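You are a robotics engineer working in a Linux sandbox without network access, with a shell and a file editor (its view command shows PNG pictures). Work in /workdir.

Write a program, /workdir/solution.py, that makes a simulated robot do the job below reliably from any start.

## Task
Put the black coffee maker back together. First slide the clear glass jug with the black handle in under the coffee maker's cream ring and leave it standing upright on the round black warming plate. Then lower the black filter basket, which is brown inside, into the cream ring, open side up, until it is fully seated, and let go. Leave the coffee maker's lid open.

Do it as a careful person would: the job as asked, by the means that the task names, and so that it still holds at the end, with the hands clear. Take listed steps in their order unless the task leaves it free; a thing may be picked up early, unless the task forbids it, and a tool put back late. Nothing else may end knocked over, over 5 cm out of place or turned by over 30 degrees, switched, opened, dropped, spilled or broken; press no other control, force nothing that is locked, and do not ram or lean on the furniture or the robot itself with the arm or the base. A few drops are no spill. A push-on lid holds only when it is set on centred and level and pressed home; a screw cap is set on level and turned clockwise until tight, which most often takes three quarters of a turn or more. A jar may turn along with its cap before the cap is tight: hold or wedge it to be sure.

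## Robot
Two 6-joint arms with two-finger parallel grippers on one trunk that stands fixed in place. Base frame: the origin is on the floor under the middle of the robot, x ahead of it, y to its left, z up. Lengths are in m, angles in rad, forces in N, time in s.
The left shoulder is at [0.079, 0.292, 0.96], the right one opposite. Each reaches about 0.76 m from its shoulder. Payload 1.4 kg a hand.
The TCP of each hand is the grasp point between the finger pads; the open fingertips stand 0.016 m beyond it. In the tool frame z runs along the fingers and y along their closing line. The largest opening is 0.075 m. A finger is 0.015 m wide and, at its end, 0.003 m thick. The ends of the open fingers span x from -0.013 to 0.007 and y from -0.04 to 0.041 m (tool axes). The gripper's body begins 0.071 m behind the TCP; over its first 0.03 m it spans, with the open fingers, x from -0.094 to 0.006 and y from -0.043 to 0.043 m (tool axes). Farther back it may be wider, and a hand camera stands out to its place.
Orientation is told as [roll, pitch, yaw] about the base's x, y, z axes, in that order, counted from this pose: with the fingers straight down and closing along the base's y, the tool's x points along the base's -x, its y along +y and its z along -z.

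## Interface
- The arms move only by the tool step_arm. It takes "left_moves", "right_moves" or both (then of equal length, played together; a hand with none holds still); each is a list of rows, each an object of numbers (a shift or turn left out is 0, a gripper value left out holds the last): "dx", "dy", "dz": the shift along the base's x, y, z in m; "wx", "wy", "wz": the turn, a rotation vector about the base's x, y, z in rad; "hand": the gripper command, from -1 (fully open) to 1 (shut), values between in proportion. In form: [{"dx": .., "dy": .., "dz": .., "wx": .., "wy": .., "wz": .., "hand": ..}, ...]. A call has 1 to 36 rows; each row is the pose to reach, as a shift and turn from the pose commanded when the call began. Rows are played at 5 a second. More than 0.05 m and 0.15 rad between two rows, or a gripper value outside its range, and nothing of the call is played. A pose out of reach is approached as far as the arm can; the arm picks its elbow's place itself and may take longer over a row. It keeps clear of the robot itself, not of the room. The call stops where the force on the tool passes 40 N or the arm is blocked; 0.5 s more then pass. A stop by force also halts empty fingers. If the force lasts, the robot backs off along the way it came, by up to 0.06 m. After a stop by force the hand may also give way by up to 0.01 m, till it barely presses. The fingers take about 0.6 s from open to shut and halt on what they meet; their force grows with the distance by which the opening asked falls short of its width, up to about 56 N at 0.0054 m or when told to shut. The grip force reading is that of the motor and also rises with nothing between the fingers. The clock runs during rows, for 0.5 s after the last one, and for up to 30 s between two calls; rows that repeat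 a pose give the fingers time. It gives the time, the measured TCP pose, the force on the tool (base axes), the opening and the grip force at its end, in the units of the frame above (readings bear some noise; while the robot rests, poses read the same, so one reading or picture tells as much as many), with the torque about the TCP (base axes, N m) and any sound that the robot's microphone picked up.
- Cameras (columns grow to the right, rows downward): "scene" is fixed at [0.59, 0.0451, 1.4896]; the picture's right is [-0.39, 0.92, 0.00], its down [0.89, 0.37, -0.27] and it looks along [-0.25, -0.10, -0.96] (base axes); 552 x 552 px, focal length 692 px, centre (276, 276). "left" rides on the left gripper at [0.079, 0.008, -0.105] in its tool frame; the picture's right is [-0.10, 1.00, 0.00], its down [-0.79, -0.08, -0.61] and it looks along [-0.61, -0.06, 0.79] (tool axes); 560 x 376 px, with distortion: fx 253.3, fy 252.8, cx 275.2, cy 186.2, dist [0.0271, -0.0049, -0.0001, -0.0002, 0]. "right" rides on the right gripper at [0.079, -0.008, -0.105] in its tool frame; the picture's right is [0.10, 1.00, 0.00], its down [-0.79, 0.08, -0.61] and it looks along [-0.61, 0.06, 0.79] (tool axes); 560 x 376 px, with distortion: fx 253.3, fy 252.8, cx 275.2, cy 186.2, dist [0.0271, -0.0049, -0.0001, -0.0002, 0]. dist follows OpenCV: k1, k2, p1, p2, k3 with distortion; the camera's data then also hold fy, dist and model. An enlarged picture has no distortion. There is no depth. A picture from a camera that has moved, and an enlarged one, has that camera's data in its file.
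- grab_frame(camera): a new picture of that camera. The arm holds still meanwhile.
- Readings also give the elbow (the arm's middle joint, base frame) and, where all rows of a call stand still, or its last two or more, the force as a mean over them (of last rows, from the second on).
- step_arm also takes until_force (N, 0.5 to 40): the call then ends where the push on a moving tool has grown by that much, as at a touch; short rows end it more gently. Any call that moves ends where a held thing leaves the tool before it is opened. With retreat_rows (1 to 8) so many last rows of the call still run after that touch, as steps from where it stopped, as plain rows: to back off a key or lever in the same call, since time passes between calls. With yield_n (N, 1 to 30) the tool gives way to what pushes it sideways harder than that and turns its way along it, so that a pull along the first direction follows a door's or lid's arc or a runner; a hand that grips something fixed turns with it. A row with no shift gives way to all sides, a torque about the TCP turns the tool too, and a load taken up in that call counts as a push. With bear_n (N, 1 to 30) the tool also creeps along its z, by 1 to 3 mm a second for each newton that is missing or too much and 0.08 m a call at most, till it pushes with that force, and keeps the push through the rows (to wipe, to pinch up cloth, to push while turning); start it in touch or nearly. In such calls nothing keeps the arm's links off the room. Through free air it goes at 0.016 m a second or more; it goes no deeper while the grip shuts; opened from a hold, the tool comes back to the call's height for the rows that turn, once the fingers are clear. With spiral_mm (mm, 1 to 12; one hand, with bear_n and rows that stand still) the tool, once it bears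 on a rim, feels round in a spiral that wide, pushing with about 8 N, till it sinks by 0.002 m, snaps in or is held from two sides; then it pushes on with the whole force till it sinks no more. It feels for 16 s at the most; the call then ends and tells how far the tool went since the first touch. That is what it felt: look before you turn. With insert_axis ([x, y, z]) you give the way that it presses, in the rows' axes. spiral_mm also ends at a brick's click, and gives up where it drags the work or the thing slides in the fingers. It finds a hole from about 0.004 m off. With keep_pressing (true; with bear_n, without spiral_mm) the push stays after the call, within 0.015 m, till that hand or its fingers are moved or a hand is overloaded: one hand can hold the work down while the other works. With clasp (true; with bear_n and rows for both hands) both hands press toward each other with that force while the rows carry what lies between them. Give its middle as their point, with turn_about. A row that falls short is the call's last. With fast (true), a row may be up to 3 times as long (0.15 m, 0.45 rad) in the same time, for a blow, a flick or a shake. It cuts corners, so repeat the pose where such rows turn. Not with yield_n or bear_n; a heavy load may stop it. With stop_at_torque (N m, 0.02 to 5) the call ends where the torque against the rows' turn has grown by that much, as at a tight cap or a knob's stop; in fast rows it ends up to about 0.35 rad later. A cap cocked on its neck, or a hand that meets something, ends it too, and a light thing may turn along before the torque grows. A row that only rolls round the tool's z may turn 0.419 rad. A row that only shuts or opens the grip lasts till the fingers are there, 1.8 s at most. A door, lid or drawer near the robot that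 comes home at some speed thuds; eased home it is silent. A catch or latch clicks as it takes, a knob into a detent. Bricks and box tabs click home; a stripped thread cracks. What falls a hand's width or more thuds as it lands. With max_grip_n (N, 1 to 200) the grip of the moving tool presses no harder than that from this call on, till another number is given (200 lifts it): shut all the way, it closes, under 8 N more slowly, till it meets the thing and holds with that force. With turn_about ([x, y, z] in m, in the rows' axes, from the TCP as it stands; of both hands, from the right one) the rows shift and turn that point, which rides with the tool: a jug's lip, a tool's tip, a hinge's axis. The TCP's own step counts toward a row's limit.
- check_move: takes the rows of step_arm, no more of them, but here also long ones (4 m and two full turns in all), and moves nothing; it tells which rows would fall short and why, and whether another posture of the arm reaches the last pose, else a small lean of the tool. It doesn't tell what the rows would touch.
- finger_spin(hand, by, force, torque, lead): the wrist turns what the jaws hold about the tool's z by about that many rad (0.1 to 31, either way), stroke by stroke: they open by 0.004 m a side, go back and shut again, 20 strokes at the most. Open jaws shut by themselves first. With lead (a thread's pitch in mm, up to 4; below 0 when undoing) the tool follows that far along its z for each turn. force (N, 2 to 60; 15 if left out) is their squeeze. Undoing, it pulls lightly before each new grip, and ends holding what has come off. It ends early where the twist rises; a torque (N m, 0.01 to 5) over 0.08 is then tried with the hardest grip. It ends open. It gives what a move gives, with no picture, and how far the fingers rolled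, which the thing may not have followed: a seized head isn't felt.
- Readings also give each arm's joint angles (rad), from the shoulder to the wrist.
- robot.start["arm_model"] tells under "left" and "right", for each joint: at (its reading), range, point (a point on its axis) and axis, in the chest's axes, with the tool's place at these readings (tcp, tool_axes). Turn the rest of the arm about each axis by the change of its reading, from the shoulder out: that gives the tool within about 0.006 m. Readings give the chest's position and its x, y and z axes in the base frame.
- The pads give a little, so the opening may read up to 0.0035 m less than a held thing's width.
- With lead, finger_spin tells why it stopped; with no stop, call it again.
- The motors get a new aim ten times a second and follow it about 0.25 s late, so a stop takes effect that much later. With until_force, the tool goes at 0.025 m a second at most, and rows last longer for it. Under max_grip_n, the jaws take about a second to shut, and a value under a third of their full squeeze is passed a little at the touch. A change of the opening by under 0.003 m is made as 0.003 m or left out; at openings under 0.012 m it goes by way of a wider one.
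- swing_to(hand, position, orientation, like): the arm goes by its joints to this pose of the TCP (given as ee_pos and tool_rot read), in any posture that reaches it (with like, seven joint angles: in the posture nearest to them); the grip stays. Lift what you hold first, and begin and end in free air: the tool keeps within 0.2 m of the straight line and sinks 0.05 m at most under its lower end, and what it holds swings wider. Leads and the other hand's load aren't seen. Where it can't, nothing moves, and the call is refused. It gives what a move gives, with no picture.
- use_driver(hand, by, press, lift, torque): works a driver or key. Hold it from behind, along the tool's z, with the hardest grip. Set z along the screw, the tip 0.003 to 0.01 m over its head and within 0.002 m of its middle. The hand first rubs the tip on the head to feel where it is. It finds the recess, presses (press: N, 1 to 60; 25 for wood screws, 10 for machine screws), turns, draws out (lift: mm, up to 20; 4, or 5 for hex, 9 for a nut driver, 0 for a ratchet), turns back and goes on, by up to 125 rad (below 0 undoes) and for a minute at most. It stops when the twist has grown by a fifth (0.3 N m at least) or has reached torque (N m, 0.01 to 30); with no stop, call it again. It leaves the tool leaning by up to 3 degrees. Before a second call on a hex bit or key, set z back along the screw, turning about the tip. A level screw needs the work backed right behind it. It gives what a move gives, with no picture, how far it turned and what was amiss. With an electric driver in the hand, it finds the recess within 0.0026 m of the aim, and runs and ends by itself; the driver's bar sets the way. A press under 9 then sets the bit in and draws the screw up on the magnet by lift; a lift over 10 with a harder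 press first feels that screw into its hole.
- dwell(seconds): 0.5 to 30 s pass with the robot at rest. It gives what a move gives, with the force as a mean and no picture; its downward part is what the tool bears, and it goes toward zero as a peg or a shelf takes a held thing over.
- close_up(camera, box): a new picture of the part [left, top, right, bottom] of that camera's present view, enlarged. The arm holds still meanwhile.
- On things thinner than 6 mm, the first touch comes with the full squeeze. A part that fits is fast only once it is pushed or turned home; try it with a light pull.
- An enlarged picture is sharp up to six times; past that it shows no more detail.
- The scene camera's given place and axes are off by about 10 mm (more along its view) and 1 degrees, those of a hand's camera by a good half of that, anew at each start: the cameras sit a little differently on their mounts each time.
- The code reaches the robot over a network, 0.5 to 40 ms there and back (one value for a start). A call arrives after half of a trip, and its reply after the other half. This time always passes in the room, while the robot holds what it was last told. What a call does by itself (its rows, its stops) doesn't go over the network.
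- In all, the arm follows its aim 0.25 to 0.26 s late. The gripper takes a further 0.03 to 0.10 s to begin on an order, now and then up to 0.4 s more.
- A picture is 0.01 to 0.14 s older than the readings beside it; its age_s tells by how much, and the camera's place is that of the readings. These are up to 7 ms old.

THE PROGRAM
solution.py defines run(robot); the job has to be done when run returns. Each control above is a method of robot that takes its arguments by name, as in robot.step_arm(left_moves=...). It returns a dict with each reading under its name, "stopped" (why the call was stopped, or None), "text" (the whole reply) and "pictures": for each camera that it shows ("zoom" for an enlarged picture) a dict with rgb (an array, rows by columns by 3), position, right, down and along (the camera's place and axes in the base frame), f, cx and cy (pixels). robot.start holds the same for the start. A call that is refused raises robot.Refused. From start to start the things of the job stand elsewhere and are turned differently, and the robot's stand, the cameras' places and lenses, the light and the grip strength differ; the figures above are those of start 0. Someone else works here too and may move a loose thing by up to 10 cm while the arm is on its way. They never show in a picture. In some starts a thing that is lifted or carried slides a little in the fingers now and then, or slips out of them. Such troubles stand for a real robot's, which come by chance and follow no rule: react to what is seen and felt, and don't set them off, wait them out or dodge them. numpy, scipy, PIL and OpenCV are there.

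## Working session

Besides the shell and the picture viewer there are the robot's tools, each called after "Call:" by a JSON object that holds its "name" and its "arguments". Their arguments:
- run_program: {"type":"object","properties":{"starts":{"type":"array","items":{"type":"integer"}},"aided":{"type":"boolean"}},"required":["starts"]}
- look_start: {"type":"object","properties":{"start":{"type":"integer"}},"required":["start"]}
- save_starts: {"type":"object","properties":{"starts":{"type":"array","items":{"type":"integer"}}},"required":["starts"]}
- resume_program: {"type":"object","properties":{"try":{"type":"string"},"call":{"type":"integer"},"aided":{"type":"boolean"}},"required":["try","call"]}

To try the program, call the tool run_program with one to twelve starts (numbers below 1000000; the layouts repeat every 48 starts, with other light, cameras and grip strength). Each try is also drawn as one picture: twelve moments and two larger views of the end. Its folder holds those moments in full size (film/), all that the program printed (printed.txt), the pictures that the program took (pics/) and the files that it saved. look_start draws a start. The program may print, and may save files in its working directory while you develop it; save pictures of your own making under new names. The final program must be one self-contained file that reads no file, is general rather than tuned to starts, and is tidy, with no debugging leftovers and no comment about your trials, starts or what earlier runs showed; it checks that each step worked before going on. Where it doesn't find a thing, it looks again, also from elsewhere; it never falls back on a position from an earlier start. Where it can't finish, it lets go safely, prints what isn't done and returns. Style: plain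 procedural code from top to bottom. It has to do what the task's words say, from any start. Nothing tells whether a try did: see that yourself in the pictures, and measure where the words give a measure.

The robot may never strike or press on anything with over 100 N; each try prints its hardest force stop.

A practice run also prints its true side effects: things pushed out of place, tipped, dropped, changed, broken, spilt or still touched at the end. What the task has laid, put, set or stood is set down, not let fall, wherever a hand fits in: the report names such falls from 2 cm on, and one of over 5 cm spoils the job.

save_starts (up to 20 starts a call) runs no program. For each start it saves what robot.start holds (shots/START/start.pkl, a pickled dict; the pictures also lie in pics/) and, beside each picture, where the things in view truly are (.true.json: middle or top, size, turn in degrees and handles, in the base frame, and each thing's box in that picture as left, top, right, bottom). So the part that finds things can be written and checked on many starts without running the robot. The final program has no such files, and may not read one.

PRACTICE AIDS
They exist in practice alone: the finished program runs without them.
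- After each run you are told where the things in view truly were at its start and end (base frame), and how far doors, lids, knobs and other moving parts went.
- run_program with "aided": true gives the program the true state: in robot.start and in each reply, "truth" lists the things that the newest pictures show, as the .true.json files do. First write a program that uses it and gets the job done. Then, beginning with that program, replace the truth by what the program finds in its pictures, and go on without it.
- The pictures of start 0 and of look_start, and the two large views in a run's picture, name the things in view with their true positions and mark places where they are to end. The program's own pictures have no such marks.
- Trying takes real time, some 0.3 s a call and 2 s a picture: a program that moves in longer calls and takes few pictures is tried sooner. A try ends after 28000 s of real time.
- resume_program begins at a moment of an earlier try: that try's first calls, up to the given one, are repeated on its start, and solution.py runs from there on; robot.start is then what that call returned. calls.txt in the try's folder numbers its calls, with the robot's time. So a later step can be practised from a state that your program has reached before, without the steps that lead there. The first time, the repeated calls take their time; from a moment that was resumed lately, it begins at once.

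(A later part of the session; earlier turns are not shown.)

```bash
cd /workdir; cat src/p1_frames.py; sed -n 1,145p src/p2_shapes.py
```

```text
"""Put the coffee maker back together: the jug onto the warming plate, then the basket into the ring.

Shape models of the things are fitted to the edges in the hand cameras' pictures. One Kalman filter
keeps the things' poses together with the errors of the joint readings and the cameras' mounts.
Grasps and ways are chosen for reach and clearance, and each step is checked in a new picture.
"""
from types import SimpleNamespace

import cv2
import numpy as np
from scipy.spatial.distance import cdist
from scipy.spatial.transform import Rotation

HANDS = ("left", "right")
OTHER = {"left": "right", "right": "left"}
X, Y, Z = np.eye(3)
DEG = np.pi / 180


# ---------------------------------------------------------------- frames (all take stacks as well)

def unit(v):
    return v / (np.linalg.norm(v, axis=-1, keepdims=True) + 1e-12)


def turn(axis, angle=1.0):
    """Rotation matrix for the rotation vector axis * angle."""
    v = np.asarray(axis, float) * np.asarray(angle, float)[..., None]
    a = np.linalg.norm(v, axis=-1)[..., None, None]
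    k = np.cross(np.eye(3), unit(v)[..., None, :])
    return np.eye(3) + np.sin(a) * k + (1 - np.cos(a)) * k @ k


def rotvec(R):
    return Rotation.from_matrix(R).as_rotvec()


def frame(p=(0, 0, 0), R=np.eye(3)):
    p = np.asarray(p, float)
    T = np.zeros(np.broadcast_shapes(p.shape[:-1], R.shape[:-2]) + (4, 4))
    T[..., :3, :3], T[..., :3, 3], T[..., 3, 3] = R, p, 1
    return T


def inv(T):
    R = T[..., :3, :3].swapaxes(-1, -2)
    return frame(-(R @ T[..., :3, 3:])[..., 0], R)


def put(T, points):
    return points @ T[..., :3, :3].swapaxes(-1, -2) + T[..., None, :3, 3]


def nudged(T, x):
    """A pose shifted and turned on the spot by six numbers in the base's axes."""
    return frame(T[..., :3, 3] + x[..., :3], turn(x[..., 3:]) @ T[..., :3, :3])


def raised(T, height):
    return frame(np.multiply.outer(height, Z)) @ T


def upright(p, yaw):
    return frame(p, turn(Z, yaw))


def yaw_of(T):
    return np.arctan2(T[..., 1, 0], T[..., 0, 0])


def tilt_of(T):
    return np.arccos(np.clip(T[..., 2, 2], -1, 1))


def heading(yaw):
    return np.stack([np.cos(yaw), np.sin(yaw), 0 * yaw], -1)


def wrap(angle):
    return (angle + np.pi) % (2 * np.pi) - np.pi


def pointing(yaw, pitch):
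    """Tool axes for fingers that point towards yaw and down by pitch, closing level."""
    return turn(Z, yaw) @ turn(Y, np.asarray(pitch) + np.pi / 2)


def grid(*axes):
    return [a.ravel() for a in np.meshgrid(*axes, indexing="ij")]


# ---------------------------------------------------------------- arm kinematics

JOINTS = [0, 1, 3, 4, 5, 6]


def arm_model(start, hand):
    told = start["arm_model"][hand]
    chest = frame(start["chest position"], np.array(start["chest axes"]).T)
    point = put(chest, np.array(told["point"])[JOINTS])
    axis = unit(np.array(told["axis"])[JOINTS] @ chest[:3, :3].T)
    tool = chest @ frame(told["tcp"], Rotation.from_matrix(np.array(told["tool_axes"]).T).as_matrix())
    across = np.cross(axis[5], np.cross(axis[4], axis[5]))
    wrist = point[4] + axis[4] * ((point[5] - point[4]) @ across) / (axis[4] @ across)
    return SimpleNamespace(at=np.array(told["at"])[JOINTS], range=np.array(told["range"])[JOINTS],
                           point=point, axis=axis, tool=tool, wrist=wrist)


def links(arm, q):
    """How each link has moved from the model's posture, from the shoulder out."""
    moved = [np.eye(4)]
    for i in range(6):
        R = turn(arm.axis[i], q[..., i] - arm.at[i])
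        moved.append(moved[-1] @ frame(arm.point[i] - R @ arm.point[i], R))
    return moved[1:]


def tool_pose(arm, q):
    return links(arm, q)[-1] @ arm.tool


def angle_about(axis, a, b):
    return np.arctan2(np.cross(a, b) @ axis, (a * b).sum(-1) - (a @ axis) * (b @ axis))


def joints_for(arm, T):
    """Joint angles for a tool pose, elbow up. Out of reach, the elbow comes out straight."""
    base, shoulder, elbow, cuff = arm.point[:4]
    swivel, bend, _, _, wag, roll = arm.axis
    motion = T @ inv(arm.tool)
    wrist = put(motion, arm.wrist[None])[..., 0, :]
    first = angle_about(swivel, arm.wrist - base, wrist - base)
    back = turn(swivel, -first)
    wrist = base + (back @ (wrist - base)[..., None])[..., 0]
    R = back @ motion[..., :3, :3]
    side = bend @ np.cross(wag, roll)
    fifth = (np.arcsin(np.clip((R @ roll) @ bend, -1, 1)) - np.arcsin(roll @ bend)) * np.sign(side)
    pitch = angle_about(bend, turn(wag, fifth) @ roll, R @ roll)
    sixth = angle_about(roll, wag, ((turn(bend, pitch) @ turn(wag, fifth)).swapaxes(-1, -2) @ R) @ wag)
    span = wrist - turn(bend, pitch) @ (arm.wrist - cuff) - shoulder
    upper, fore = elbow - shoulder, cuff - elbow
    cosine = ((span ** 2).sum(-1) - upper @ upper - fore @ fore) / (2 * np.sqrt((upper @ upper) * (fore @ fore)))
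    bent = angle_about(bend, upper, fore)
    third = np.arccos(np.clip(cosine, -1, 1)) * np.sign(bent) - bent
    second = angle_about(bend, upper + turn(bend, third) @ fore, span)
    q = arm.at + np.stack([first, second, third, pitch - second - third, fifth, sixth], -1)
    middle = arm.range.mean(1)
    return middle + wrap(q - middle)


# ---------------------------------------------------------------- shapes of the things
# Each thing has its own frame, z up. The machine's origin is the middle of the warming plate and
# its x points to the switch; the jug's x points to its handle and the basket's x to its tab.
# "table" is the one that jug and basket stand on, "stand" the lower one under the machine.
# "ring" stands in for the machine until it is known which way that faces.

HEIGHT = {"ring": 0.449, "machine": 0.449, "table": 0.48, "stand": 0.42, "jug": 0.48, "basket": 0.48}
ROUND = {"machine": 0.075, "jug": 0.062, "basket": 0.067}       # what lies beyond this radius shows the turn
FIXED = ("ring", "table", "stand", "machine")
LOOSE = ("basket", "jug")
SEAT = {"jug": 0.0, "basket": 0.1545}       # height of the foot over the plate when in place
FOOT = {"jug": 0.052, "basket": 0.021}      # radius on which a thing stands
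DARK, BROWN, GLASS, ROOM, TOP, CREAM = 0.0, 0.25, 0.35, 0.7, 0.75, 1.0


def loft(rings, shades, step=0.006):
    """Mesh through closed rings: its faces, and points along its edges with the two faces there."""
    rings = np.asarray(rings, float)
    ahead = np.roll(rings, -1, 1)
    quad = np.stack([rings[:-1], ahead[:-1], ahead[1:], rings[1:]], 2)
    normal = unit(np.cross(quad[:, :, 2] - quad[:, :, 0], quad[:, :, 3] - quad[:, :, 1]))
    face = np.concatenate([normal, np.broadcast_to(np.reshape(shades, (-1, 1, 1)), normal.shape[:2] + (1,))], 2)
    edge = np.r_[np.concatenate([rings[1:-1], ahead[1:-1], face[:-1], face[1:]], 2).reshape(-1, 14),
                 np.concatenate([rings[:-1], rings[1:], face, np.roll(face, 1, 1)], 2).reshape(-1, 14)]
    count = np.ceil(np.round(np.linalg.norm(edge[:, 3:6] - edge[:, :3], axis=1) / step, 2)).astype(int)
    edge = np.repeat(edge, count, 0)
    part = np.concatenate([(np.arange(n) + 0.5) / n for n in count if n])[:, None]
    along = edge[:, 3:6] - edge[:, :3]
    return dict(quad=quad.reshape(-1, 4, 3), face=face.reshape(-1, 4), point=edge[:, :3] + part * along,
                tangent=unit(along), one=edge[:, 6:10], two=edge[:, 10:])


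def lathe(profile, n=48):
    """Round body from rows of (radius, height, shade of the band that follows)."""
    circle = heading(np.arange(n) * 2 * np.pi / n) * (1 + (np.pi / n) ** 2 / 4)
    return loft([r * circle + z * Z for r, z, _ in profile], [shade for _, _, shade in profile[:-1]])


def capped(rings, shade=DARK, step=0.006):
    rings = np.array(rings, float)
    return loft([0 * rings[0] + rings[0].mean(0), *rings, 0 * rings[-1] + rings[-1].mean(0)], shade, step)


def oblong(x0, x1, y0, y1, z, r=0.0):
    corners = np.array([[x1 - r, y1 - r, z], [x0 + r, y1 - r, z], [x0 + r, y0 + r, z], [x1 - r, y0 + r, z]])
    arcs = (np.arange(4)[:, None] + np.linspace(0, 1, 4 if r else 1)) * np.pi / 2
    return (corners[:, None] + r * heading(arcs)).reshape(-1, 3)


def block(x0, x1, y, z0, z1, r=0.0, T=np.eye(4)):
    return capped([put(T, oblong(x0, x1, -y, y, z, r)) for z in (z0, z1)])


def rod(path, r, n=16):
    path = np.asarray(path, float)
    around = heading(np.arange(n) * 2 * np.pi / n)
    rings = []
    for p, d in zip(path, unit(np.gradient(path, axis=0))):
        side = unit(Y - d * d[1])
        rings.append(p + r * around @ np.array([side, np.cross(d, side), d]))
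    return capped(rings)


def join(*parts):
    return {key: np.concatenate([part[key] for part in parts]) for key in parts[0]}


def table_mesh(r):
    return lathe([(0, -0.012, DARK), (r - 0.003, -0.012, DARK), (r, -0.009, DARK), (r, -0.003, DARK),
                  (r - 0.003, 0, DARK), (r - 0.0055, 0, TOP), (0, 0, TOP)], 72)


def make_meshes():
    ring = lathe([(0.0555, 0.16, CREAM), (0.0735, 0.16, CREAM), (0.0735, 0.2093, CREAM),
                  (0.0555, 0.2093, CREAM), (0.0555, 0.16, CREAM)])
    arc = heading(np.linspace(0, np.pi, 13))[:, :2] * 0.07 + (0, 0.152)
    hinge = frame((-0.152, 0, 0.261), turn(Y, -10 * DEG))
    lid = [put(hinge, np.array([(x, y, z) for y, z in [(0.07, 0.002), *arc, (-0.07, 0.002)]]))
           for x in (-0.006, 0.002)]
    machine = join(ring, capped(lid),
                   lathe([(0, -0.029, DARK), (0.0734, -0.029, DARK), (0.0734, -0.002, DARK), (0, -0.002, DARK)]),
                   block(-0.15, 0, 0.0705, -0.029, -0.003, 0.012),
                   block(-0.15, -0.0724, 0.0705, -0.003, 0.074, 0.012),
                   block(-0.15, -0.0737, 0.072, 0.074, 0.2536, 0.029),
                   block(0, 0.025, 0.009, -0.004, 0.004, 0, frame((0.074, 0, 0.185), turn(Y, -25 * DEG))))
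    basket = join(block(0.051, 0.0965, 0.0095, 0.072, 0.079),
                  lathe([(0, 0, DARK), (0.021, 0, DARK), (0.055, 0.0545, DARK), (0.0652, 0.0545, DARK),
                         (0.0652, 0.0606, DARK), (0.051, 0.0606, DARK), (0.051, 0.092, DARK),
                         (0.0495, 0.092, BROWN), (0.0495, 0.055, BROWN), (0.018, 0.004, BROWN), (0, 0.004, BROWN)]))
    bend = [(0.084 + 0.014 * np.sin(a), 0, 0.094 + 0.014 * np.cos(a)) for a in np.linspace(0, np.pi / 2, 5)]
    jug = join(rod([(0.056, 0, 0.107), (0.07, 0, 0.108), *bend, (0.098, 0, 0.084), (0.098, 0, 0.0305)], 0.007),
               lathe([(0, 0, GLASS), (0.05, 0, GLASS), (0.0567, 0.005, GLASS), (0.0587, 0.014, GLASS),
                      (0.0587, 0.088, GLASS), (0.0578, 0.098, DARK), (0.0543, 0.113, GLASS), (0.0494, 0.135, GLASS),
                      (0.0474, 0.135, GLASS), (0.056, 0.085, GLASS), (0.056, 0.005, GLASS), (0, 0.005, GLASS)]))
    return dict(ring=ring, machine=machine, table=table_mesh(0.1651), stand=table_mesh(0.1701), basket=basket, jug=jug)


def finger_mesh(width):
    """Both fingers in the tool frame, from sections of (z, back x, front x, inner y, outer y)."""
    sections = [(-0.057, -0.094, 0.008, 0.002, 0.0225), (-0.047, -0.094, 0.007, 0.002, 0.0208),
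                (-0.036, -0.058, 0.0067, 0.002, 0.0163), (-0.022, -0.041, 0.0065, 0.0017, 0.0108),
                (-0.011, -0.0305, 0.0063, 0.001, 0.0068), (0.003, -0.018, 0.0065, 0.0002, 0.004),
                (0.0142, -0.007, 0.0065, 0, 0.0025), (0.016, -0.005, 0.0045, 0, 0.0025)]
    return join(*[capped([oblong(x0, x1, *sorted(side * (width / 2 + np.array(ys))), z)
                          for z, x0, x1, *ys in sections], GLASS, 0.003) for side in (1, -1)])


MESH = make_meshes()
PALM = block(-0.094, 0.01, 0.062, -0.1, -0.056)

# For clearances, things are upright blocks (x from, x to, half width, z from, z to, corner radius) ...
SOLIDS = {
    "ring": [(-0.08, 0.08, 0.08, 0, 0.3, 0.08)],
    "table": [(-0.166, 0.166, 0.166, -0.48, 0, 0.166)],
    "stand": [(-0.171, 0.171, 0.171, -0.42, 0, 0.171)],
    "machine": [(-0.074, 0.074, 0.074, 0.16, 0.21, 0.074), (-0.15, 0.074, 0.074, -0.03, 0, 0.07),
                (-0.152, -0.073, 0.072, -0.03, 0.255, 0.012), (-0.2, -0.148, 0.07, 0.25, 0.48, 0),
                (0.07, 0.105, 0.015, 0.17, 0.205, 0)],
    "jug": [(-0.06, 0.06, 0.06, 0, 0.136, 0.06), (0.05, 0.105, 0.007, 0.028, 0.115, 0.007)],
    "basket": [(-0.066, 0.066, 0.066, 0.04, 0.061, 0.066), (-0.052, 0.052, 0.052, 0, 0.092, 0.052),
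               (0.05, 0.097, 0.01, 0.071, 0.08, 0)],
    "body": [(-0.126, 0.126, 0.41, 0.812, 0.85, 0), (-0.055, 0.055, 0.1, 0, 0.85, 0)]}


def ball_ring(r, z, size):
    return [(*(r * d[:2]), z, size) for d in heading(np.arange(10) * np.pi / 5)]


# ... and whatever moves is a set of balls (x, y, z, radius).
BALLS = {
    "jug": np.array(ball_ring(0.045, 0.015, 0.015) + ball_ring(0.037, 0.07, 0.024) + ball_ring(0.04, 0.123, 0.013)
                    + [(0.098, 0, 0.035, 0.008), (0.098, 0, 0.07, 0.008), (0.095, 0, 0.105, 0.01)]),
    "basket": np.array(ball_ring(0.057, 0.058, 0.01) + ball_ring(0.042, 0.083, 0.01)
                       + [(0, 0, 0.028, 0.03), (0.087, 0, 0.076, 0.012)]),
    "palm": np.array([(x, y, -0.09, 0.023) for x in (-0.075, -0.013) for y in (-0.028, 0.028)]
                     + [(-0.044, 0, -0.125, 0.035), (0.087, 0, -0.115, 0.022), (0.04, 0, -0.11, 0.015)])}


def finger_balls(width):
    spots = [(0, 0.012, 0.005), (0, -0.005, 0.006), (-0.017, -0.003, 0.005), (-0.03, -0.018, 0.007),
             (-0.002, -0.03, 0.009), (-0.05, -0.037, 0.009), (-0.07, -0.049, 0.01), (-0.086, -0.055, 0.011),
             (-0.004, -0.055, 0.012)]
    return np.array([(x, side * (width / 2 + r), z, r) for x, z, r in spots for side in (1, -1)])
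```

```bash
cd /workdir; cat dev/routes.py; cat dev/outs.py; python dev/outs.py 17; diff src_v4/p4_plan.py src/p4_plan.py | head -150
```

```text
import sys
exec(open('/workdir/dev/fakerun.py').read().split("if __name__")[0])
def planned(*a): pass
_b=bring;W=[]
def bring(s,hand,name,way,needed=True):
    W.append((name,way@inv(grip(s,name)),{n:pose(s,n) for n in things(s)}));_b(s,hand,name,way,needed)
ims=[];stats=[]
for n in eval(sys.argv[1]):
    WORLD=layout(n);r=Fake(n%36);W.clear();run(r)
    im=np.full((210,260,3),255,np.uint8);c=WORLD['table'][:2,3]
    px=lambda p:(int(90-(p[1]-c[1])*-400+0),int(120-(p[0]-c[0])*400))
    cv2.circle(im,px(c),66,(0,0,0));cv2.circle(im,px(c),46,(200,200,200));cv2.circle(im,px(WORLD['machine'][:2,3]),30,(0,0,0));cv2.circle(im,px(WORLD['basket'][:2,3]),26,(150,80,0))
    o=[]
    for name,T,_ in W:
        if name!='jug': continue
        r_=gap(T,WORLD['table']);d=np.r_[0,np.linalg.norm(np.diff(T[:,:2,3],axis=0),axis=1)];h=T[:,2,3]-.48
        o.append(f"{d[r_>.12].sum()*100:.0f}/{d.sum()*100:.0f}cm h{h.max()*100:.0f} r{r_.max()*100:.0f}")
        for a,b,z in zip(T,T[1:],h): cv2.line(im,px(a[:2,3]),px(b[:2,3]),(int(min(255,z*1700)) if z>0 else 0,120,0),2)
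    cv2.circle(im,px(W[-1][1][0][:2,3]),26,(0,0,255));cv2.putText(im,str(n),(5,20),0,.7,(0,0,255),2);ims.append(im);print(n,o,flush=True)
sheet(ims,6,sys.argv[2])
exec(open('/workdir/dev/lib.py').read())
import glob,re
for d in sorted(glob.glob('/workdir/runs/0*_start*')):
    try: L=open(d+'/log.txt').read().split('\n')
    except: continue
    if not any('left the tool' in l for l in L) or int(d.split('/')[-1][:3])<int(sys.argv[1]): continue
    R,M=load(d.split('/')[-1]);last=None;n=0
    for l in L:
        m=re.match(r'L(\d+) ',l)
        if m: last=int(m.group(1))
        if l.startswith('PLAN'): pl=l.split()[4]+('H' if 'home' in l else '')
        if 'STOPPED' in l and 'left the tool' in l:
            s0=SimpleNamespace(**R[last]['state'])
            if not any(s0.parent.get(k) for k in LOOSE): print(d[-11:],'during lift');continue
            name=[k for k in LOOSE if s0.parent.get(k)][0];h=s0.parent[name]
            j=last
            while R[j]['state']['parent'].get(name): j-=1
            sj=SimpleNamespace(**R[j]['state']);p0=pose(sj,name)
            s1=SimpleNamespace(**R[last+1]['state']);T=pose(s1,name);tb=pose(s1,'table')
            t=R[min(last+3,len(R)-1)]['truth']['coffee jug' if name=='jug' else 'filter basket']
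            tool=pose(s1,h)[:3,3];z=(raised(pose(s1,h),-.05)@inv(grip(s0,name)))[2,3]-.48
            print(d.split('/')[-1],name,pl,re.search(r'row \d+',l).group(0),f'moved {gap(T,p0)*100:.0f}cm h{z*100:.0f} r{gap(T,tb)*100:.0f} tobasket{gap(T,pose(s0,"basket"))*100:.0f} -> tilt {t["tilt"]} z {t["centre"][2]}')
019_start19 during lift
019_start21 jug #4 row 6 moved 7cm h7 r16 tobasket19 -> tilt 0 z 0.547
020_start28 jug #6 row 7 moved 6cm h7 r13 tobasket20 -> tilt 0 z 0.547
020_start31 jug #0H row 5 moved 3cm h12 r9 tobasket19 -> tilt 0 z 0.547
020_start71 jug #31 row 16 moved 5cm h9 r14 tobasket21 -> tilt 110 z 0.073
021_start22 jug #4H row 8 moved 9cm h6 r15 tobasket18 -> tilt 90 z 0.047
021_start5 jug #8 row 10 moved 5cm h4 r11 tobasket17 -> tilt 0 z 0.547
021_start71 jug #4H row 5 moved 2cm h11 r12 tobasket19 -> tilt 0 z 0.547
021_start71 jug #8 row 4 moved 1cm h7 r9 tobasket17 -> tilt 0 z 0.547
022_start20 jug #7 row 7 moved 3cm h6 r8 tobasket16 -> tilt 0 z 0.547
022_start22 jug #8 row 8 moved 3cm h14 r12 tobasket21 -> tilt 90 z 0.55
022_start27 jug #8 row 5 moved 3cm h10 r4 tobasket12 -> tilt 0 z 0.547
025_start52 jug #4H row 5 moved 4cm h12 r13 tobasket18 -> tilt 0 z 0.547
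025_start52 jug #4H row 4 moved 6cm h17 r6 tobasket12 -> tilt 90 z 0.527
025_start58 jug #2H row 5 moved 3cm h11 r13 tobasket20 -> tilt 0 z 0.547
025_start58 during lift
025_start58 jug #5H row 5 moved 7cm h17 r4 tobasket11 -> tilt 180 z 0.068
20,22c20,26
< def clearance(around, centres, radii):
<     gaps = [(distance(name, put(inv(T), centres)) - radii).min(-1) for name, T in around.items()]
<     return np.min([np.ones(centres.shape[:-2]), *gaps], 0)
---
> def clearances(around, centres, radii):
>     """From sets of balls to the fixed things and to the loose ones, which are to be given a wider berth."""
>     least = np.ones(centres.shape[:-2] + (2,))
>     for name, T in around.items():
>         k = int(name in LOOSE)
>         least[..., k] = np.minimum(least[..., k], (distance(name, put(inv(T), centres)) - radii).min(-1))
>     return least * (1, 0.7)
69c73,74
<     body, to the things around and to the unknown room. other: balls of the other arm to stay away from."""
---
>     body, to the fixed things, to the loose ones and to the unknown room.
>     other: balls of the other arm to stay away from."""
72c77
<     left = np.ones((len(T), 4))
---
>     left = np.ones((len(T), 5))
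79,80c84,85
<     left[k, 2] = clearance(around, centres, radii)
<     left[k, 3] = 0.02 + leeway(around, centres, radii)
---
>     left[k, 2:4] = clearances(around, centres, radii)
>     left[k, 4] = 0.02 + leeway(around, centres, radii)
97,100c102,110
< def route(s, hand, start, goal, balls, around, other, up=None, room=0.04, straightness=200):
<     """Tool poses of a clear way from start to goal, or None. up: a direction in the tool frame to keep upright;
<     room: the clearance to aim for. The straight way is bent by sine waves in x, y, z and yaw, which are
<     improved step by step from several first guesses."""
---
> def hazards(s, poses):
>     """For a carried thing's poses along a way: how far it is out over the table's edge, and higher than at both ends."""
>     height = poses[..., 2, 3] - poses[..., [0, -1], 2, 3].max(-1, keepdims=True)
>     return np.stack([2 * np.tanh((gap(poses, pose(s, "table")) - 0.1) / 0.04), 18 * height], -1).clip(0)
> 
> 
> def route(s, hand, start, goal, balls, around, other, grasp=None):
>     """Tool poses of a clear way from start to goal, or None; a thing held by the grasp is kept upright.
>     The straight way is bent by sine waves in x, y, z and yaw, improved step by step from several first guesses."""
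104,105c114,115
<     if up is not None:
<         up = way[:, :3, :3] @ up
---
>     if grasp is not None:
>         up = way[:, :3, :3] @ grasp[2, :3]
108,109c118,119
<     wanted = (0.03, 0.03, room, 0.03)
<     stiffness = np.repeat(straightness * np.arange(1, 7) ** 2, 4)
---
>     wanted = (0.03, 0.03, 0.04 if grasp is None else 0.03, 0.03, 0.03)
>     stiffness = np.repeat(300 * np.arange(1, 7) ** 2, 4)
111c121,122
<     for first in (np.outer([0, 0.12], np.eye(4)[2]), s.random.normal((0, 0, 0.08, 0), 0.08, (8, 4))):
---
>     plain = np.array([(0, 0, 0, 0), (0, 0, 0.12, 0), (-0.08, 0, 0, 0)])
>     for first in (plain, s.random.normal((0, 0, 0.08, 0), 0.08, (8, 4))):
117c128
<             left = margins(s, hand, ways.reshape(-1, 4, 4), around, balls, other).reshape(bend.shape)
---
>             left = margins(s, hand, ways.reshape(-1, 4, 4), around, balls, other).reshape(*bend.shape[:3], 5)
118a130,131
>             if grasp is not None:
>                 lack = np.concatenate([lack, hazards(s, ways @ inv(grasp))], -1)
125,128c138,141
<         left = left[0, cost.argmin()]
<         if (left > np.minimum(left[0] - 0.002 + 0.04 * t, (left[-1] - 0.002).clip(0, 0.008))).all():
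<             return ways[0, cost.argmin()]
<     if DEBUG: no_route(s, hand, ways[0, cost.argmin()], left, other, up)
---
>         clear = (left[0] > np.minimum(left[0, 0, 0] - 0.002 + 0.04 * t, (left[0, 0, -1] - 0.002).clip(0, 0.008))).all((1, 2))
>         if clear.any():
>             return ways[0, clear][cost[clear].argmin()]
>     if DEBUG: no_route(s, hand, ways[0, cost.argmin()], left[0, cost.argmin()], other, grasp)
143,147c156,157
<     """The tool's way for carrying a thing, held by this grasp, from one of its poses to another.
<     Across the table it is kept low and away from the edge; elsewhere it is given room to swing."""
<     across = gap(np.array([start, goal]), pose(s, "table")).max() < 0.15
<     return route(s, hand, start @ grasp, goal @ grasp, loaded_balls(name, grasp), obstacles(s, name), other,
<                  grasp[2, :3], *((0.027, 3000) if across else (0.06, 200)))
---
>     """The tool's way for carrying a thing, held by this grasp, from one of its poses to another."""
>     return route(s, hand, start @ grasp, goal @ grasp, loaded_balls(name, grasp), obstacles(s, name), other, grasp)
157c167
<     left = margins(s, hand, T, obstacles(s), hand_balls(OPEN), keep_off) - (0, 0, 0.03, 0)
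---
>     left = margins(s, hand, T, obstacles(s), hand_balls(OPEN), keep_off) - (0, 0, 0.03, 0.02, 0)
217c227
<     return strain(clearance(obstacles(s, name, *without), put(poses, balls[:, :3]), balls[:, 3])[..., None])
---
>     return strain(clearances(obstacles(s, name, *without), put(poses, balls[:, :3]), balls[:, 3]))
304,306c314,316
<     """The nearest spot on the table for a held thing, and the tool's pose in the thing's frame once it stands.
<     If it hangs so askew that the hand cannot right it, it has to swing upright about the lowest point of its
<     foot; the third result is its pose before that, in the spot's frame. None if there is no such place."""
---
>     """The nearest spot on the table for a held thing, the tool's poses for standing it there and the last of them
>     in the thing's frame; or None. If it hangs so askew that the hand cannot right it, the lowest point of its foot
>     is set down first, and it is let swing upright about that."""
313,319c323,330
<     for grasp, extra in ((held_as, 0), (frame(held_as[:3, 3], meant[:3, :3]), 1)):
<         hanging = grasp @ inv(held_as)
<         swung = put(hanging, foot)
<         hanging = frame((foot - swung)[swung[:, 2].argmin()]) @ hanging
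<         above = raised(spots @ hanging, LIFT)
<         tools = np.stack([above @ held_as, spots @ grasp, spots @ frame(away) @ grasp], 1)
<         total = cost + extra + load_costs(s, name, above) + tool_costs(s, hand, name, tools)
---
>     for swing in (0, angle_about(held_as[:3, 1], held_as[:3, 2], meant[:3, 2])):
>         grasps = swung(held_as, np.linspace(0, swing, 5))
>         leaning = frame(R=(grasps[-1] @ inv(grasps))[:, :3, :3])
>         lowest = foot[put(leaning[0], foot)[:, 2].argmin()]
>         leaning = frame(lowest) @ leaning @ frame(-lowest)
>         tools = np.array([raised(leaning[0], LIFT) @ held_as, *(leaning @ grasps), frame(away) @ grasps[-1]])
>         total = cost + bool(swing) + 3 * tool_costs(s, hand, name, spots[:, None] @ tools)
>         total += 3 * load_costs(s, name, spots @ raised(leaning[0], LIFT))
321c332
<             best, least = (spots[total.argmin()], grasp, hanging), total.min()
---
>             best, least = (spots[total.argmin()], spots[total.argmin()] @ tools[:-1], grasps[-1]), total.min()
```

```bash
cd /workdir; cat src/p3_see.py
```

```text
# ---------------------------------------------------------------- what is known, and how well
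# The state holds six numbers for each of these names. Those of a hand are the errors of its joint
# readings and "slope" how they grow with the angles. All others are a shift and a turn: of the tool,
# lasting ("bias") or passing ("play"), of the camera on its mount, and of each thing.

NAMES = [hand + part for hand in HANDS for part in ("", " slope", " bias", " play", " camera")] + [*FIXED, *LOOSE]
SLOT = {name: slice(6 * i, 6 * i + 6) for i, name in enumerate(NAMES)}
SIZE = 6 * len(NAMES)
PLAY = np.repeat([0.0014, 0.25 * DEG], 3)
PADS = frame(-0.016 * X)        # the middle of the pads' contact, in the tool frame
SLIDE = np.array([0.002, 0.0005, 0.002, 0.8 * DEG, 2 * DEG, 0.8 * DEG])     # how a thing may shift and turn there


def new_state(robot):
    start = robot.start
    s = SimpleNamespace(robot=robot, read=dict(start), random=np.random.default_rng(0),
                        x=np.zeros(SIZE), cov=1e-10 * np.eye(SIZE), base={}, parent={},
                        turn_seen=dict.fromkeys(ROUND, 0), arm={}, friction={}, weight={}, trail={},
                        grasp_number=None, caution=0.0, making_room=False,
                        tried={(name, hand): np.zeros(len(GRASPS[name][0])) for name in LOOSE for hand in HANDS})
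    for hand in HANDS:
        arm = s.arm[hand] = arm_model(start, hand)
        told = start["pictures"][hand]
        axes = Rotation.from_matrix(np.array([told["right"], told["down"], told["along"]]).T).as_matrix()
        assume(s, hand + " camera", inv(arm.tool) @ frame(told["position"], axes),
               (0.004, 0.003, 0.007, 0.7 * DEG, 0.7 * DEG, 0.7 * DEG), hand)
        errors = np.zeros((6, SIZE))        # in the start posture the joints' errors turn the tool but hardly shift it
        errors[:, SLOT[hand]] = np.diag([0.01, 0.01, 0.012, 0.044, 0.028, 0.04])
        errors[:, SLOT[hand + " bias"]][:, :3] = (arm.tool - tool_pose(arm, arm.at + errors[:, SLOT[hand]]))[:, :3, 3]
        s.cov += errors.T @ errors
        loosen(s, hand + " slope", np.full(6, 0.008))
        loosen(s, hand + " bias", np.repeat([0.0045, 0.009], 3))
        loosen(s, hand + " play", PLAY)
        s.friction[hand], s.weight[hand], s.trail[hand] = np.zeros(6), 0.0, []
    return s


def assume(s, name, T, spread, parent=None):
    """Begin anew with a thing at pose T, given in the frame of the hand that it rides on, if any."""
    k = SLOT[name]
    s.base[name], s.parent[name], s.x[k] = T, parent, 0
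    s.cov[k, :] = s.cov[:, k] = 0
    s.cov[k, k] = np.diag(np.square(spread))


def loosen(s, name, spread):
    s.cov[SLOT[name], SLOT[name]] += np.diag(np.square(spread))


def slacken(s, name, times):
    """Add doubt about how a held thing sits between the pads."""
    pads = grip(s, name) @ PADS
    R = pads[:3, :3]
    root = np.block([[R, np.cross(pads[:3, 3], R.T).T], [0 * R, R]]) * times * SLIDE
    s.cov[SLOT[name], SLOT[name]] += root @ root.T


def readings(s, hand):
    return np.array(s.read[hand + "_joint angles"])[JOINTS]


def opening(s, hand):
    return s.read[hand + "_grip_width"]


def tool_error(hand, x):
    return x[..., SLOT[hand + " bias"]] + x[..., SLOT[hand + " play"]]


def pose(s, name, x=None):
    """Where a hand's tool frame or a thing truly is, in the base frame."""
    x = s.x if x is None else x
    if name in HANDS:
        arm, q = s.arm[name], readings(s, name)
        q = q + x[..., SLOT[name]] + x[..., SLOT[name + " slope"]] * (q - arm.at)
        return nudged(tool_pose(arm, q), tool_error(name, x))
    T = s.base[name] @ nudged(np.eye(4), x[..., SLOT[name]])
    return pose(s, s.parent[name], x) @ T if s.parent[name] else T


def things(s):
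    return [name for name in FIXED + LOOSE if name in s.base]


def held(s, hand):
    return next((name for name in LOOSE if s.parent.get(name) == hand), None)


def grip(s, name):
    """The pose of the tool that holds a thing, in that thing's frame."""
    return inv(pose(s, name)) @ pose(s, s.parent[name])


# ---------------------------------------------------------------- fitting shapes to a picture's edges

def prepare(hand, picture):
    f = np.array([picture["f"], picture.get("fy", picture["f"])])
    centre = np.array([picture["cx"], picture["cy"]]) - 0.5
    lens = np.array([[f[0], 0, centre[0]], [0, f[1], centre[1]], [0, 0, 1]])
    rgb = cv2.undistort(picture["rgb"], lens, np.array(picture.get("dist", [0] * 5), float))
    level = np.log(cv2.GaussianBlur(rgb.astype("f"), (0, 0), 0.7) + 60)
    slope = np.stack(np.gradient(cv2.GaussianBlur(level.mean(2), (0, 0), 0.9))[::-1], -1)
    slope /= np.linalg.norm(slope, axis=-1, keepdims=True) + 0.015
    slope[[0, -1]] = slope[:, [0, -1]] = 0
    return SimpleNamespace(hand=hand, f=f, centre=centre, level=level, slope=slope, size=np.array(rgb.shape[1::-1]))


def project(view, points):
    return points[..., :2] / np.maximum(points[..., 2:], 0.01) * view.f + view.centre


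def from_camera(s, view, name, x=None):
    return inv(pose(s, view.hand + " camera", x)) @ pose(s, name, x)


def mesh_of(s, name):
    return finger_mesh(opening(s, name)) if name in HANDS else MESH[name]


def scenery(s, view):
    """All that may hide something from this camera, as pairs of a mesh and its pose in the camera's frame."""
    parts = [(mesh_of(s, name), from_camera(s, view, name)) for name in things(s) + list(HANDS)]
    parts += [(PALM, from_camera(s, view, hand)) for hand in HANDS]
    other = OTHER[view.hand]
    arm = s.arm[other]
    moved = links(arm, joints_for(arm, pose(s, other)))
    spine = [put(moved[i], p[None])[0] for i, p in ((1, arm.point[2]), (2, arm.point[3]), (5, arm.wrist))]
    spine.append(put(pose(s, other), np.array([[-0.044, 0, -0.09]]))[0])
    eye = inv(pose(s, view.hand + " camera"))
    return parts + [(rod(spine[i:i + 2], 0.045, 6), eye) for i in range(3)]


def front_faces(parts):
    quads, faces = [], []
    for mesh, T in parts:
        quad, normal = put(T, mesh["quad"]), mesh["face"][:, :3] @ T[:3, :3].T
        seen = ((normal * quad[:, 0]).sum(1) < 0) & (quad[:, :, 2].max(1) > 0.01)
        quads.append(quad[seen])
        faces.append(np.c_[normal, mesh["face"][:, 3]][seen])
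    quads = np.concatenate(quads)
    return quads, np.concatenate(faces), np.cross(quads, np.roll(quads, -1, 1)).transpose(1, 2, 0).astype("f")


def cast(faces, rays):
    """Depth and shade of the nearest face along each ray."""
    quads, face, sides = faces
    ray, hit = np.nonzero(np.all([rays.astype("f") @ side <= 1e-9 for side in sides], 0))
    along = (face[hit, :3] * quads[hit, 0]).sum(1) / ((face[hit, :3] * rays[ray]).sum(1) - 1e-12)
    order = np.argsort(-along)[:(along > 0).sum()]
    depth, shade = np.full(len(rays), 9.0), np.full(len(rays), ROOM)
    depth[ray[order]], shade[ray[order]] = along[order], face[hit[order], 3]
    return depth, shade


def outline(view, mesh, T, faces, border=10):
    """Visible edge points, their normals in the picture and whether these are known to point to the brighter side."""
    to_eye = inv(T)[:3, 3] - mesh["point"]
    one, two = mesh["one"], mesh["two"]
    sees_one, sees_two = (one[:, :3] * to_eye).sum(1) > 0, (two[:, :3] * to_eye).sum(1) > 0
    crease = (one[:, 3] == CREAM) & ((one[:, :3] * two[:, :3]).sum(1) < 0.5)
    spot = put(T, mesh["point"])
    uv = project(view, spot)
    edge = (sees_one != sees_two) | (sees_one & (crease | (one[:, 3] != two[:, 3])))
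    edge &= (spot[:, 2] > 0.02) & (uv > border).all(1) & (uv < view.size - 1 - border).all(1)
    spot, depth = spot[edge], spot[edge, 2:]
    normal = unit(np.cross(spot, mesh["tangent"][edge] @ T[:3, :3].T) * (1, 1, 0))
    (near, before), (far, after) = (cast(faces, (spot + gap * normal) / depth) for gap in (-0.0004, 0.0004))
    shows = (before != after) | (before == CREAM) | ((before == GLASS) & (abs(near - far) > 0.01))
    shows &= abs(np.minimum(near, far) - depth[:, 0]) < 0.008
    signed = (np.minimum(before, after) < GLASS) & (np.maximum(before, after) > GLASS)
    return mesh["point"][edge][shows], (normal[:, :2] * np.where(after > before, 1, -1)[:, None])[shows], signed[shows]


def agreement(view, uv, normal, signed):
    """How well the picture's slopes agree with sets of edge points, 1 at best."""
    at = np.rint(uv).astype(int).clip(0, view.size - 1)
    slope = view.slope[at[..., 1], at[..., 0]]
    across = slope[..., 0] * normal[:, 0] + slope[..., 1] * normal[:, 1]
    along = slope[..., 0] * normal[:, 1] - slope[..., 1] * normal[:, 0]
    return (np.where(signed, across, across ** 2) - along ** 2).mean(-1)


def nearest_edges(view, uv, normal, signed, reach):
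    """For each point, the way along its normal to the likeliest edge (in pixels) and that edge's strength."""
    steps = np.arange(-reach - 1, reach + 1.1, 0.5)
    line = (uv[:, None] + steps[:, None] * normal[:, None]).astype("f")
    level = cv2.remap(view.level, line[..., 0], line[..., 1], cv2.INTER_LINEAR, borderMode=cv2.BORDER_REPLICATE)
    rise = level[:, 2:] - level[:, :-2]
    rise = np.where(signed[:, None], rise.mean(2), np.sqrt((rise ** 2).mean(2)))
    middle, steps = rise[:, 1:-1], steps[2:-2]
    peak = (middle >= rise[:, 2:]) & (middle > rise[:, :-2]) & (middle > 0.012)
    merit = peak * np.sqrt(middle.clip(0, 0.2)) * np.exp(-(steps / reach) ** 2)
    i, j = np.arange(len(uv)), merit.argmax(1)
    before, top, after = rise[i, j], rise[i, j + 1], rise[i, j + 2]
    offset = steps[j] + 0.5 * np.clip(0.5 * (before - after) / np.minimum(before - 2 * top + after, -1e-9), -0.5, 0.5)
    return offset, np.where(merit[i, j] > 0, np.clip(top / 0.05, 0, 1), 0)


def expected_edges(s, view, names):
    faces = front_faces(scenery(s, view))
    points, normal, signed = zip(*[outline(view, mesh_of(s, n), from_camera(s, view, n), faces) for n in names])
    return list(zip(names, points)), np.concatenate(normal), np.concatenate(signed)


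def linearise(s, view, points, root):
    """Pixels and depths of the edge points, and how the pixels move along each column of root."""
    x = s.x + np.r_[np.zeros((1, SIZE)), 0.01 * root.T]
    spot = np.concatenate([put(from_camera(s, view, name, x), p) for name, p in points], 1)
    uv = project(view, spot)
    return uv[0], spot[0, :, 2], (uv[1:] - uv[0]) / 0.01


def coarse_guess(s, view, points, normal, signed, root):
    """Try random states within the present doubt and narrow down on the best."""
    uv, _, moves = linearise(s, view, points, root)
    few = slice(None, None, 1 + len(uv) // 200)
    uv, moves = uv[few], moves[:, few].reshape(SIZE, -1)
    ways, pixels, _ = np.linalg.svd(moves / np.sqrt(len(uv)), full_matrices=False)
    ways, pixels = ways[:, :8], pixels[:8]
    best = np.zeros((1, 8))
    blur = 1.3 * pixels[0]
    while blur > 0.8:
        count = int(np.clip(30 * blur ** 2, 500, 6000))
        tries = best[s.random.integers(len(best), size=count)]
        tries = np.r_[best, tries + s.random.normal(size=(count, 8)) * np.minimum(1.3, blur / (pixels + 1e-9))]
        seen = uv.astype("f") + (tries.astype("f") @ (ways.T @ moves).astype("f")).reshape(len(tries), -1, 2)
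        merit = 100 * agreement(view, seen, normal[few].astype("f"), signed[few]) - 0.5 * (tries ** 2).sum(1)
        best = tries[np.argsort(-merit)[:1 + int(2 * blur)]]
        blur /= 2.2
    return ways @ best[0]


def fit(s, view, names, least=0.5, fewest=30):
    """Fit these things to the picture, and keep the result if at least that share of their edges is found.
    Returns the share, the surplus of found edge points over missed ones, and the same for the parts
    that show a thing's turn; or None if the things are hardly in view."""
    before, root = s.x, np.linalg.cholesky(s.cov + 1e-12 * np.eye(SIZE))
    points, normal, signed = expected_edges(s, view, names)
    if len(normal) < fewest:
        return None
    z = coarse_guess(s, view, points, normal, signed, root)
    s.x = before + root @ z
    points, normal, signed = expected_edges(s, view, names)
    if len(normal) < fewest:
        s.x = before
        return None
    for reach in (5, 4, 3, 2, 2):
        uv, depth, moves = linearise(s, view, points, root)
        gain = (moves * normal).sum(2).T
        offset, strength = nearest_edges(view, uv, normal, signed, reach)
        noise = 8 * (0.5 ** 2 + (0.0004 * view.f[0] / depth) ** 2)
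        wanted = offset + gain @ z
        for _ in range(3):
            weight = strength / noise / (1 + ((wanted - gain @ z) / (reach / 2.5)) ** 2) ** 2
            certainty = gain.T @ (gain * weight[:, None]) + np.eye(SIZE)
            z = np.linalg.solve(certainty, gain.T @ (weight * wanted))
        s.x = before + root @ z
    found = strength * (abs(offset) < 1 + 0.0003 * view.f[0] / depth)
    jutting = np.concatenate([np.hypot(p[:, 0], p[:, 1]) > ROUND.get(name, 1) for name, p in points])
    if found.mean() >= least:
        s.cov = root @ np.linalg.solve(certainty, root.T)
    else:
        s.x = before
    return SimpleNamespace(share=found.mean(), surplus=(2 * found - 1).sum(), turn=(2 * found[jutting] - 1).sum())


# ---------------------------------------------------------------- finding the things

def scan(s, view, name, poses, radius, heights=(0,), taken=()):
    """The best places for a shape among level shifts of the given poses, best first and well apart.
    taken lists pairs of a pose and the distance that the shape must keep from it."""
    eye = inv(pose(s, view.hand + " camera"))
    step = max(0.0025, 0.012 * np.linalg.norm(put(eye, poses[:1, :3, 3])))
    across = step * np.arange(-(radius // step), radius // step + 1)
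    shifts = np.stack(grid(across, across, heights), 1)
    shifts = shifts[np.hypot(shifts[:, 0], shifts[:, 1]) <= radius]
    for T, distance in taken:
        shifts = shifts[gap(frame(shifts) @ poses[0], T) > distance]
    near = radius < 0.05
    in_front = [part for part in scenery(s, view) if near and part[0] is not MESH[name]]
    merits = np.zeros((len(poses), len(shifts)))
    for T, merit in zip(eye @ poses, merits):
        faces = front_faces([(MESH[name], T), *in_front])
        points, normal, signed = outline(view, MESH[name], T, faces, 10 if near else -500)
        few = slice(None, None, 1 if near else 1 + len(points) // 130)
        for k in range(0, len(shifts) if len(points) >= 20 else 0, 4000):
            spot = put(T, points[few]).astype("f") + (shifts[k:k + 4000] @ eye[:3, :3].T).astype("f")[:, None]
            merit[k:k + 4000] = len(points) * agreement(view, project(view, spot), normal[few], signed[few])
    best = []
    while len(best) < 3 and merits.max(initial=0) > 0:
        i, j = np.unravel_index(merits.argmax(), merits.shape)
        best.append(frame(shifts[j]) @ poses[i])
        alike = np.linalg.norm(poses[:, :3, :3] - poses[i, :3, :3], axis=(1, 2)) < (0.7 if near else 3)
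        merits[np.ix_(alike, np.linalg.norm((shifts - shifts[j])[:, :2], axis=1) < 0.03)] = 0
    return best


def turned_guesses(s, view, name, T):
    """The likeliest turns of a thing that stands about at T."""
    return scan(s, view, name, upright(T[:3, 3], np.arange(0, 360, 10) * DEG), 0.008)


def standing(shift, yaw):
    """The doubt about a thing that stands on a known level."""
    return np.array([shift, shift, 0.0005, 0.1 * DEG, 0.1 * DEG, yaw])


def belief(s):
    return s.x.copy(), s.cov.copy(), dict(s.base), dict(s.parent)


def adopt(s, kept):
    s.x, s.cov, s.base, s.parent = (part.copy() for part in kept)


def choose(s, view, name, guesses, spread, needed, parent=None):
    """Fit a thing anew from each guess at its pose and keep the best fit, if its surplus is more than needed."""
    before = kept = belief(s)
    best = None
    for T in guesses:
        adopt(s, before)
        assume(s, name, inv(pose(s, parent)) @ T if parent else T, spread, parent)
        if parent:
            slacken(s, name, 2.5)
        result = fit(s, view, [name])
        if DEBUG > 1: print('   choose', name, T[:3,3].round(3), round(yaw_of(T)/DEG), show(result), needed)
        if result and result.share > 0.62 and result.surplus > needed:
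            best, needed, kept = result, result.surplus, belief(s)
    adopt(s, kept)
    return best


def gap(a, b):
    """Level distance between two poses."""
    return np.linalg.norm(a[..., :2, 3] - b[..., :2, 3], axis=-1)


def find_fixed(s, view):
    """Look for whichever of the machine and the tables is not known yet."""
    eye = pose(s, view.hand + " camera")
    sight = eye[:3, :3] @ (0, -0.3, 1)
    for name in FIXED:
        machine = [pose(s, n) for n in ("ring", "machine") if n in s.base]
        if name in s.base or bool(machine) == (name == "ring"):
            continue
        if name == "machine":
            del s.base["ring"]
            if not choose(s, view, name, turned_guesses(s, view, name, machine[0]), standing(0.01, 5 * DEG), 100):
                assume(s, "ring", machine[0], standing(0.01, 0))
            continue
        middle = eye[:3, 3] + sight * (HEIGHT[name] - eye[2, 3]) / min(sight[2], -0.3)
        if name == "stand":
            middle[:2] = machine[0][:2, 3]
        guesses = scan(s, view, name, frame(middle)[None], 0.12 if name == "stand" else 0.55,
                       np.linspace(-0.04, 0.04, 5) / (2 if machine else 1),
                       [(machine[0], 0.2)] if name == "table" else [])
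        choose(s, view, name, [frame((*T[:2, 3], HEIGHT[name])) for T in guesses], standing(0.03, 0), 60)


def check_turn(s, view, name, result):
    """Try other turns of a thing whose jutting parts are not seen where they were thought to be.
    Another turn has to show better than the present one has done so far."""
    before = belief(s)
    s.turn_seen[name] = max(0, s.turn_seen[name] + min(0, result.turn))
    guesses = turned_guesses(s, view, name, pose(s, name))
    other = choose(s, view, name, guesses, standing(0.004, 5 * DEG), result.surplus + 6)
    if other and other.turn > s.turn_seen[name]:
        return other
    adopt(s, before)
    return result


def swung(grasp, angle):
    """What becomes of a tool's pose in a thing's frame when the thing swings between the pads."""
    return grasp @ PADS @ frame(R=turn(Y, angle)) @ inv(PADS)


def follow_held(s, view, name):
    """See how a thing sits in the fingers; if it is not where it was, try how it may have slid or swung."""
    slacken(s, name, 1)
    result = fit(s, view, [name], 0.62)
    if result and result.share < 0.7:
        hand = s.parent[name]
        swing, spin = grid(np.arange(-70, 71, 5) * DEG, np.arange(-8, 9, 8) * DEG)
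        grasps = swung(GRASPS[name][0][s.grasp_number], swing)
        grasps[:, :3, :3] = turn(Z, spin) @ grasps[:, :3, :3]
        guesses = scan(s, view, name, pose(s, hand) @ inv(grasps), 0.007, np.arange(-0.028, 0.008, 0.0035))
        return choose(s, view, name, [pose(s, name), *guesses], np.repeat([0.0015, 1.2 * DEG], 3),
                      max(30, result.surplus + 20), hand) or result
    return result


def follow_loose(s, view, name):
    """Find a loose thing where it was, or else wherever it stands on the table now."""
    result, places = None, []
    if name in s.base:
        before = belief(s)
        housed = "machine" in s.base and in_machine(s, name)
        loosen(s, name, standing(0.001, DEG) if housed else standing(0.004, 3 * DEG))
        result = fit(s, view, [name], 0.6, 75)
        if result is None:
            adopt(s, before)
            return None
        places = [pose(s, name)]
    if "table" in s.base and (result is None or result.share < 0.68):
        taken = [(pose(s, n), 0.1) for n in obstacles(s, name) if n in LOOSE]
        middle = upright(pose(s, "table")[:3, 3], np.arange(0, 360, 30) * DEG)
        places += [T for T in scan(s, view, name, middle, 0.16, taken=taken)
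                   if result is None or result.share < 0.6 or gap(T, pose(s, name)) > 0.012]
        found = choose(s, view, name, places, standing(0.005, 10 * DEG), max(40, result.surplus + 25 if result else 0))
        if found:
            result, s.turn_seen[name] = found, 0
    if result and result.share > 0.6 and result.turn < 8:
        result = check_turn(s, view, name, result)
    if result and result.share > 0.6:
        s.turn_seen[name] = max(s.turn_seen[name], result.turn)
    return result


def follow_fixed(s, view):
    """Refine the arm's errors and the places of the machine and the tables."""
    known = [name for name in things(s) if name in FIXED]
    loosen(s, view.hand, np.full(6, 0.08 * DEG))
    if "machine" in known:
        loosen(s, "machine", standing(0.0002, 0.5 * DEG))
    result = fit(s, view, known, 0.58) if known else None
    if result and result.share < 0.58:
        before = belief(s)
        loosen(s, view.hand, np.full(6, 1.2 * DEG))
        result = fit(s, view, known, 0.62)
        if not result or result.share < 0.62:
            adopt(s, before)
    if result and result.share > 0.58 and result.turn < 0:
        machine = fit(s, view, ["machine"], 2)
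        if machine and machine.turn < 0:
            check_turn(s, view, "machine", machine)
    if result:
        s.turn_seen["machine"] = max(s.turn_seen["machine"], result.turn)
    return result


def digest(s, hand, picture):
    """Bring what is known up to date with a picture. Returns the share of each loose thing's edges that
    was found in it (None: out of view)."""
    view = prepare(hand, picture)
    if DEBUG: record(s, hand, picture)
    fit(s, view, [hand], 0.6)
    fixed = follow_fixed(s, view)
    if not {"machine", "table", "stand"} <= set(s.base):
        find_fixed(s, view)
    shares = {}
    for name in LOOSE:
        result = (follow_held if s.parent.get(name) else follow_loose)(s, view, name)
        shares[name] = result and result.share
        if DEBUG: s.shown[name] = result
    if DEBUG: report(s, view, fixed)
    return shares
```

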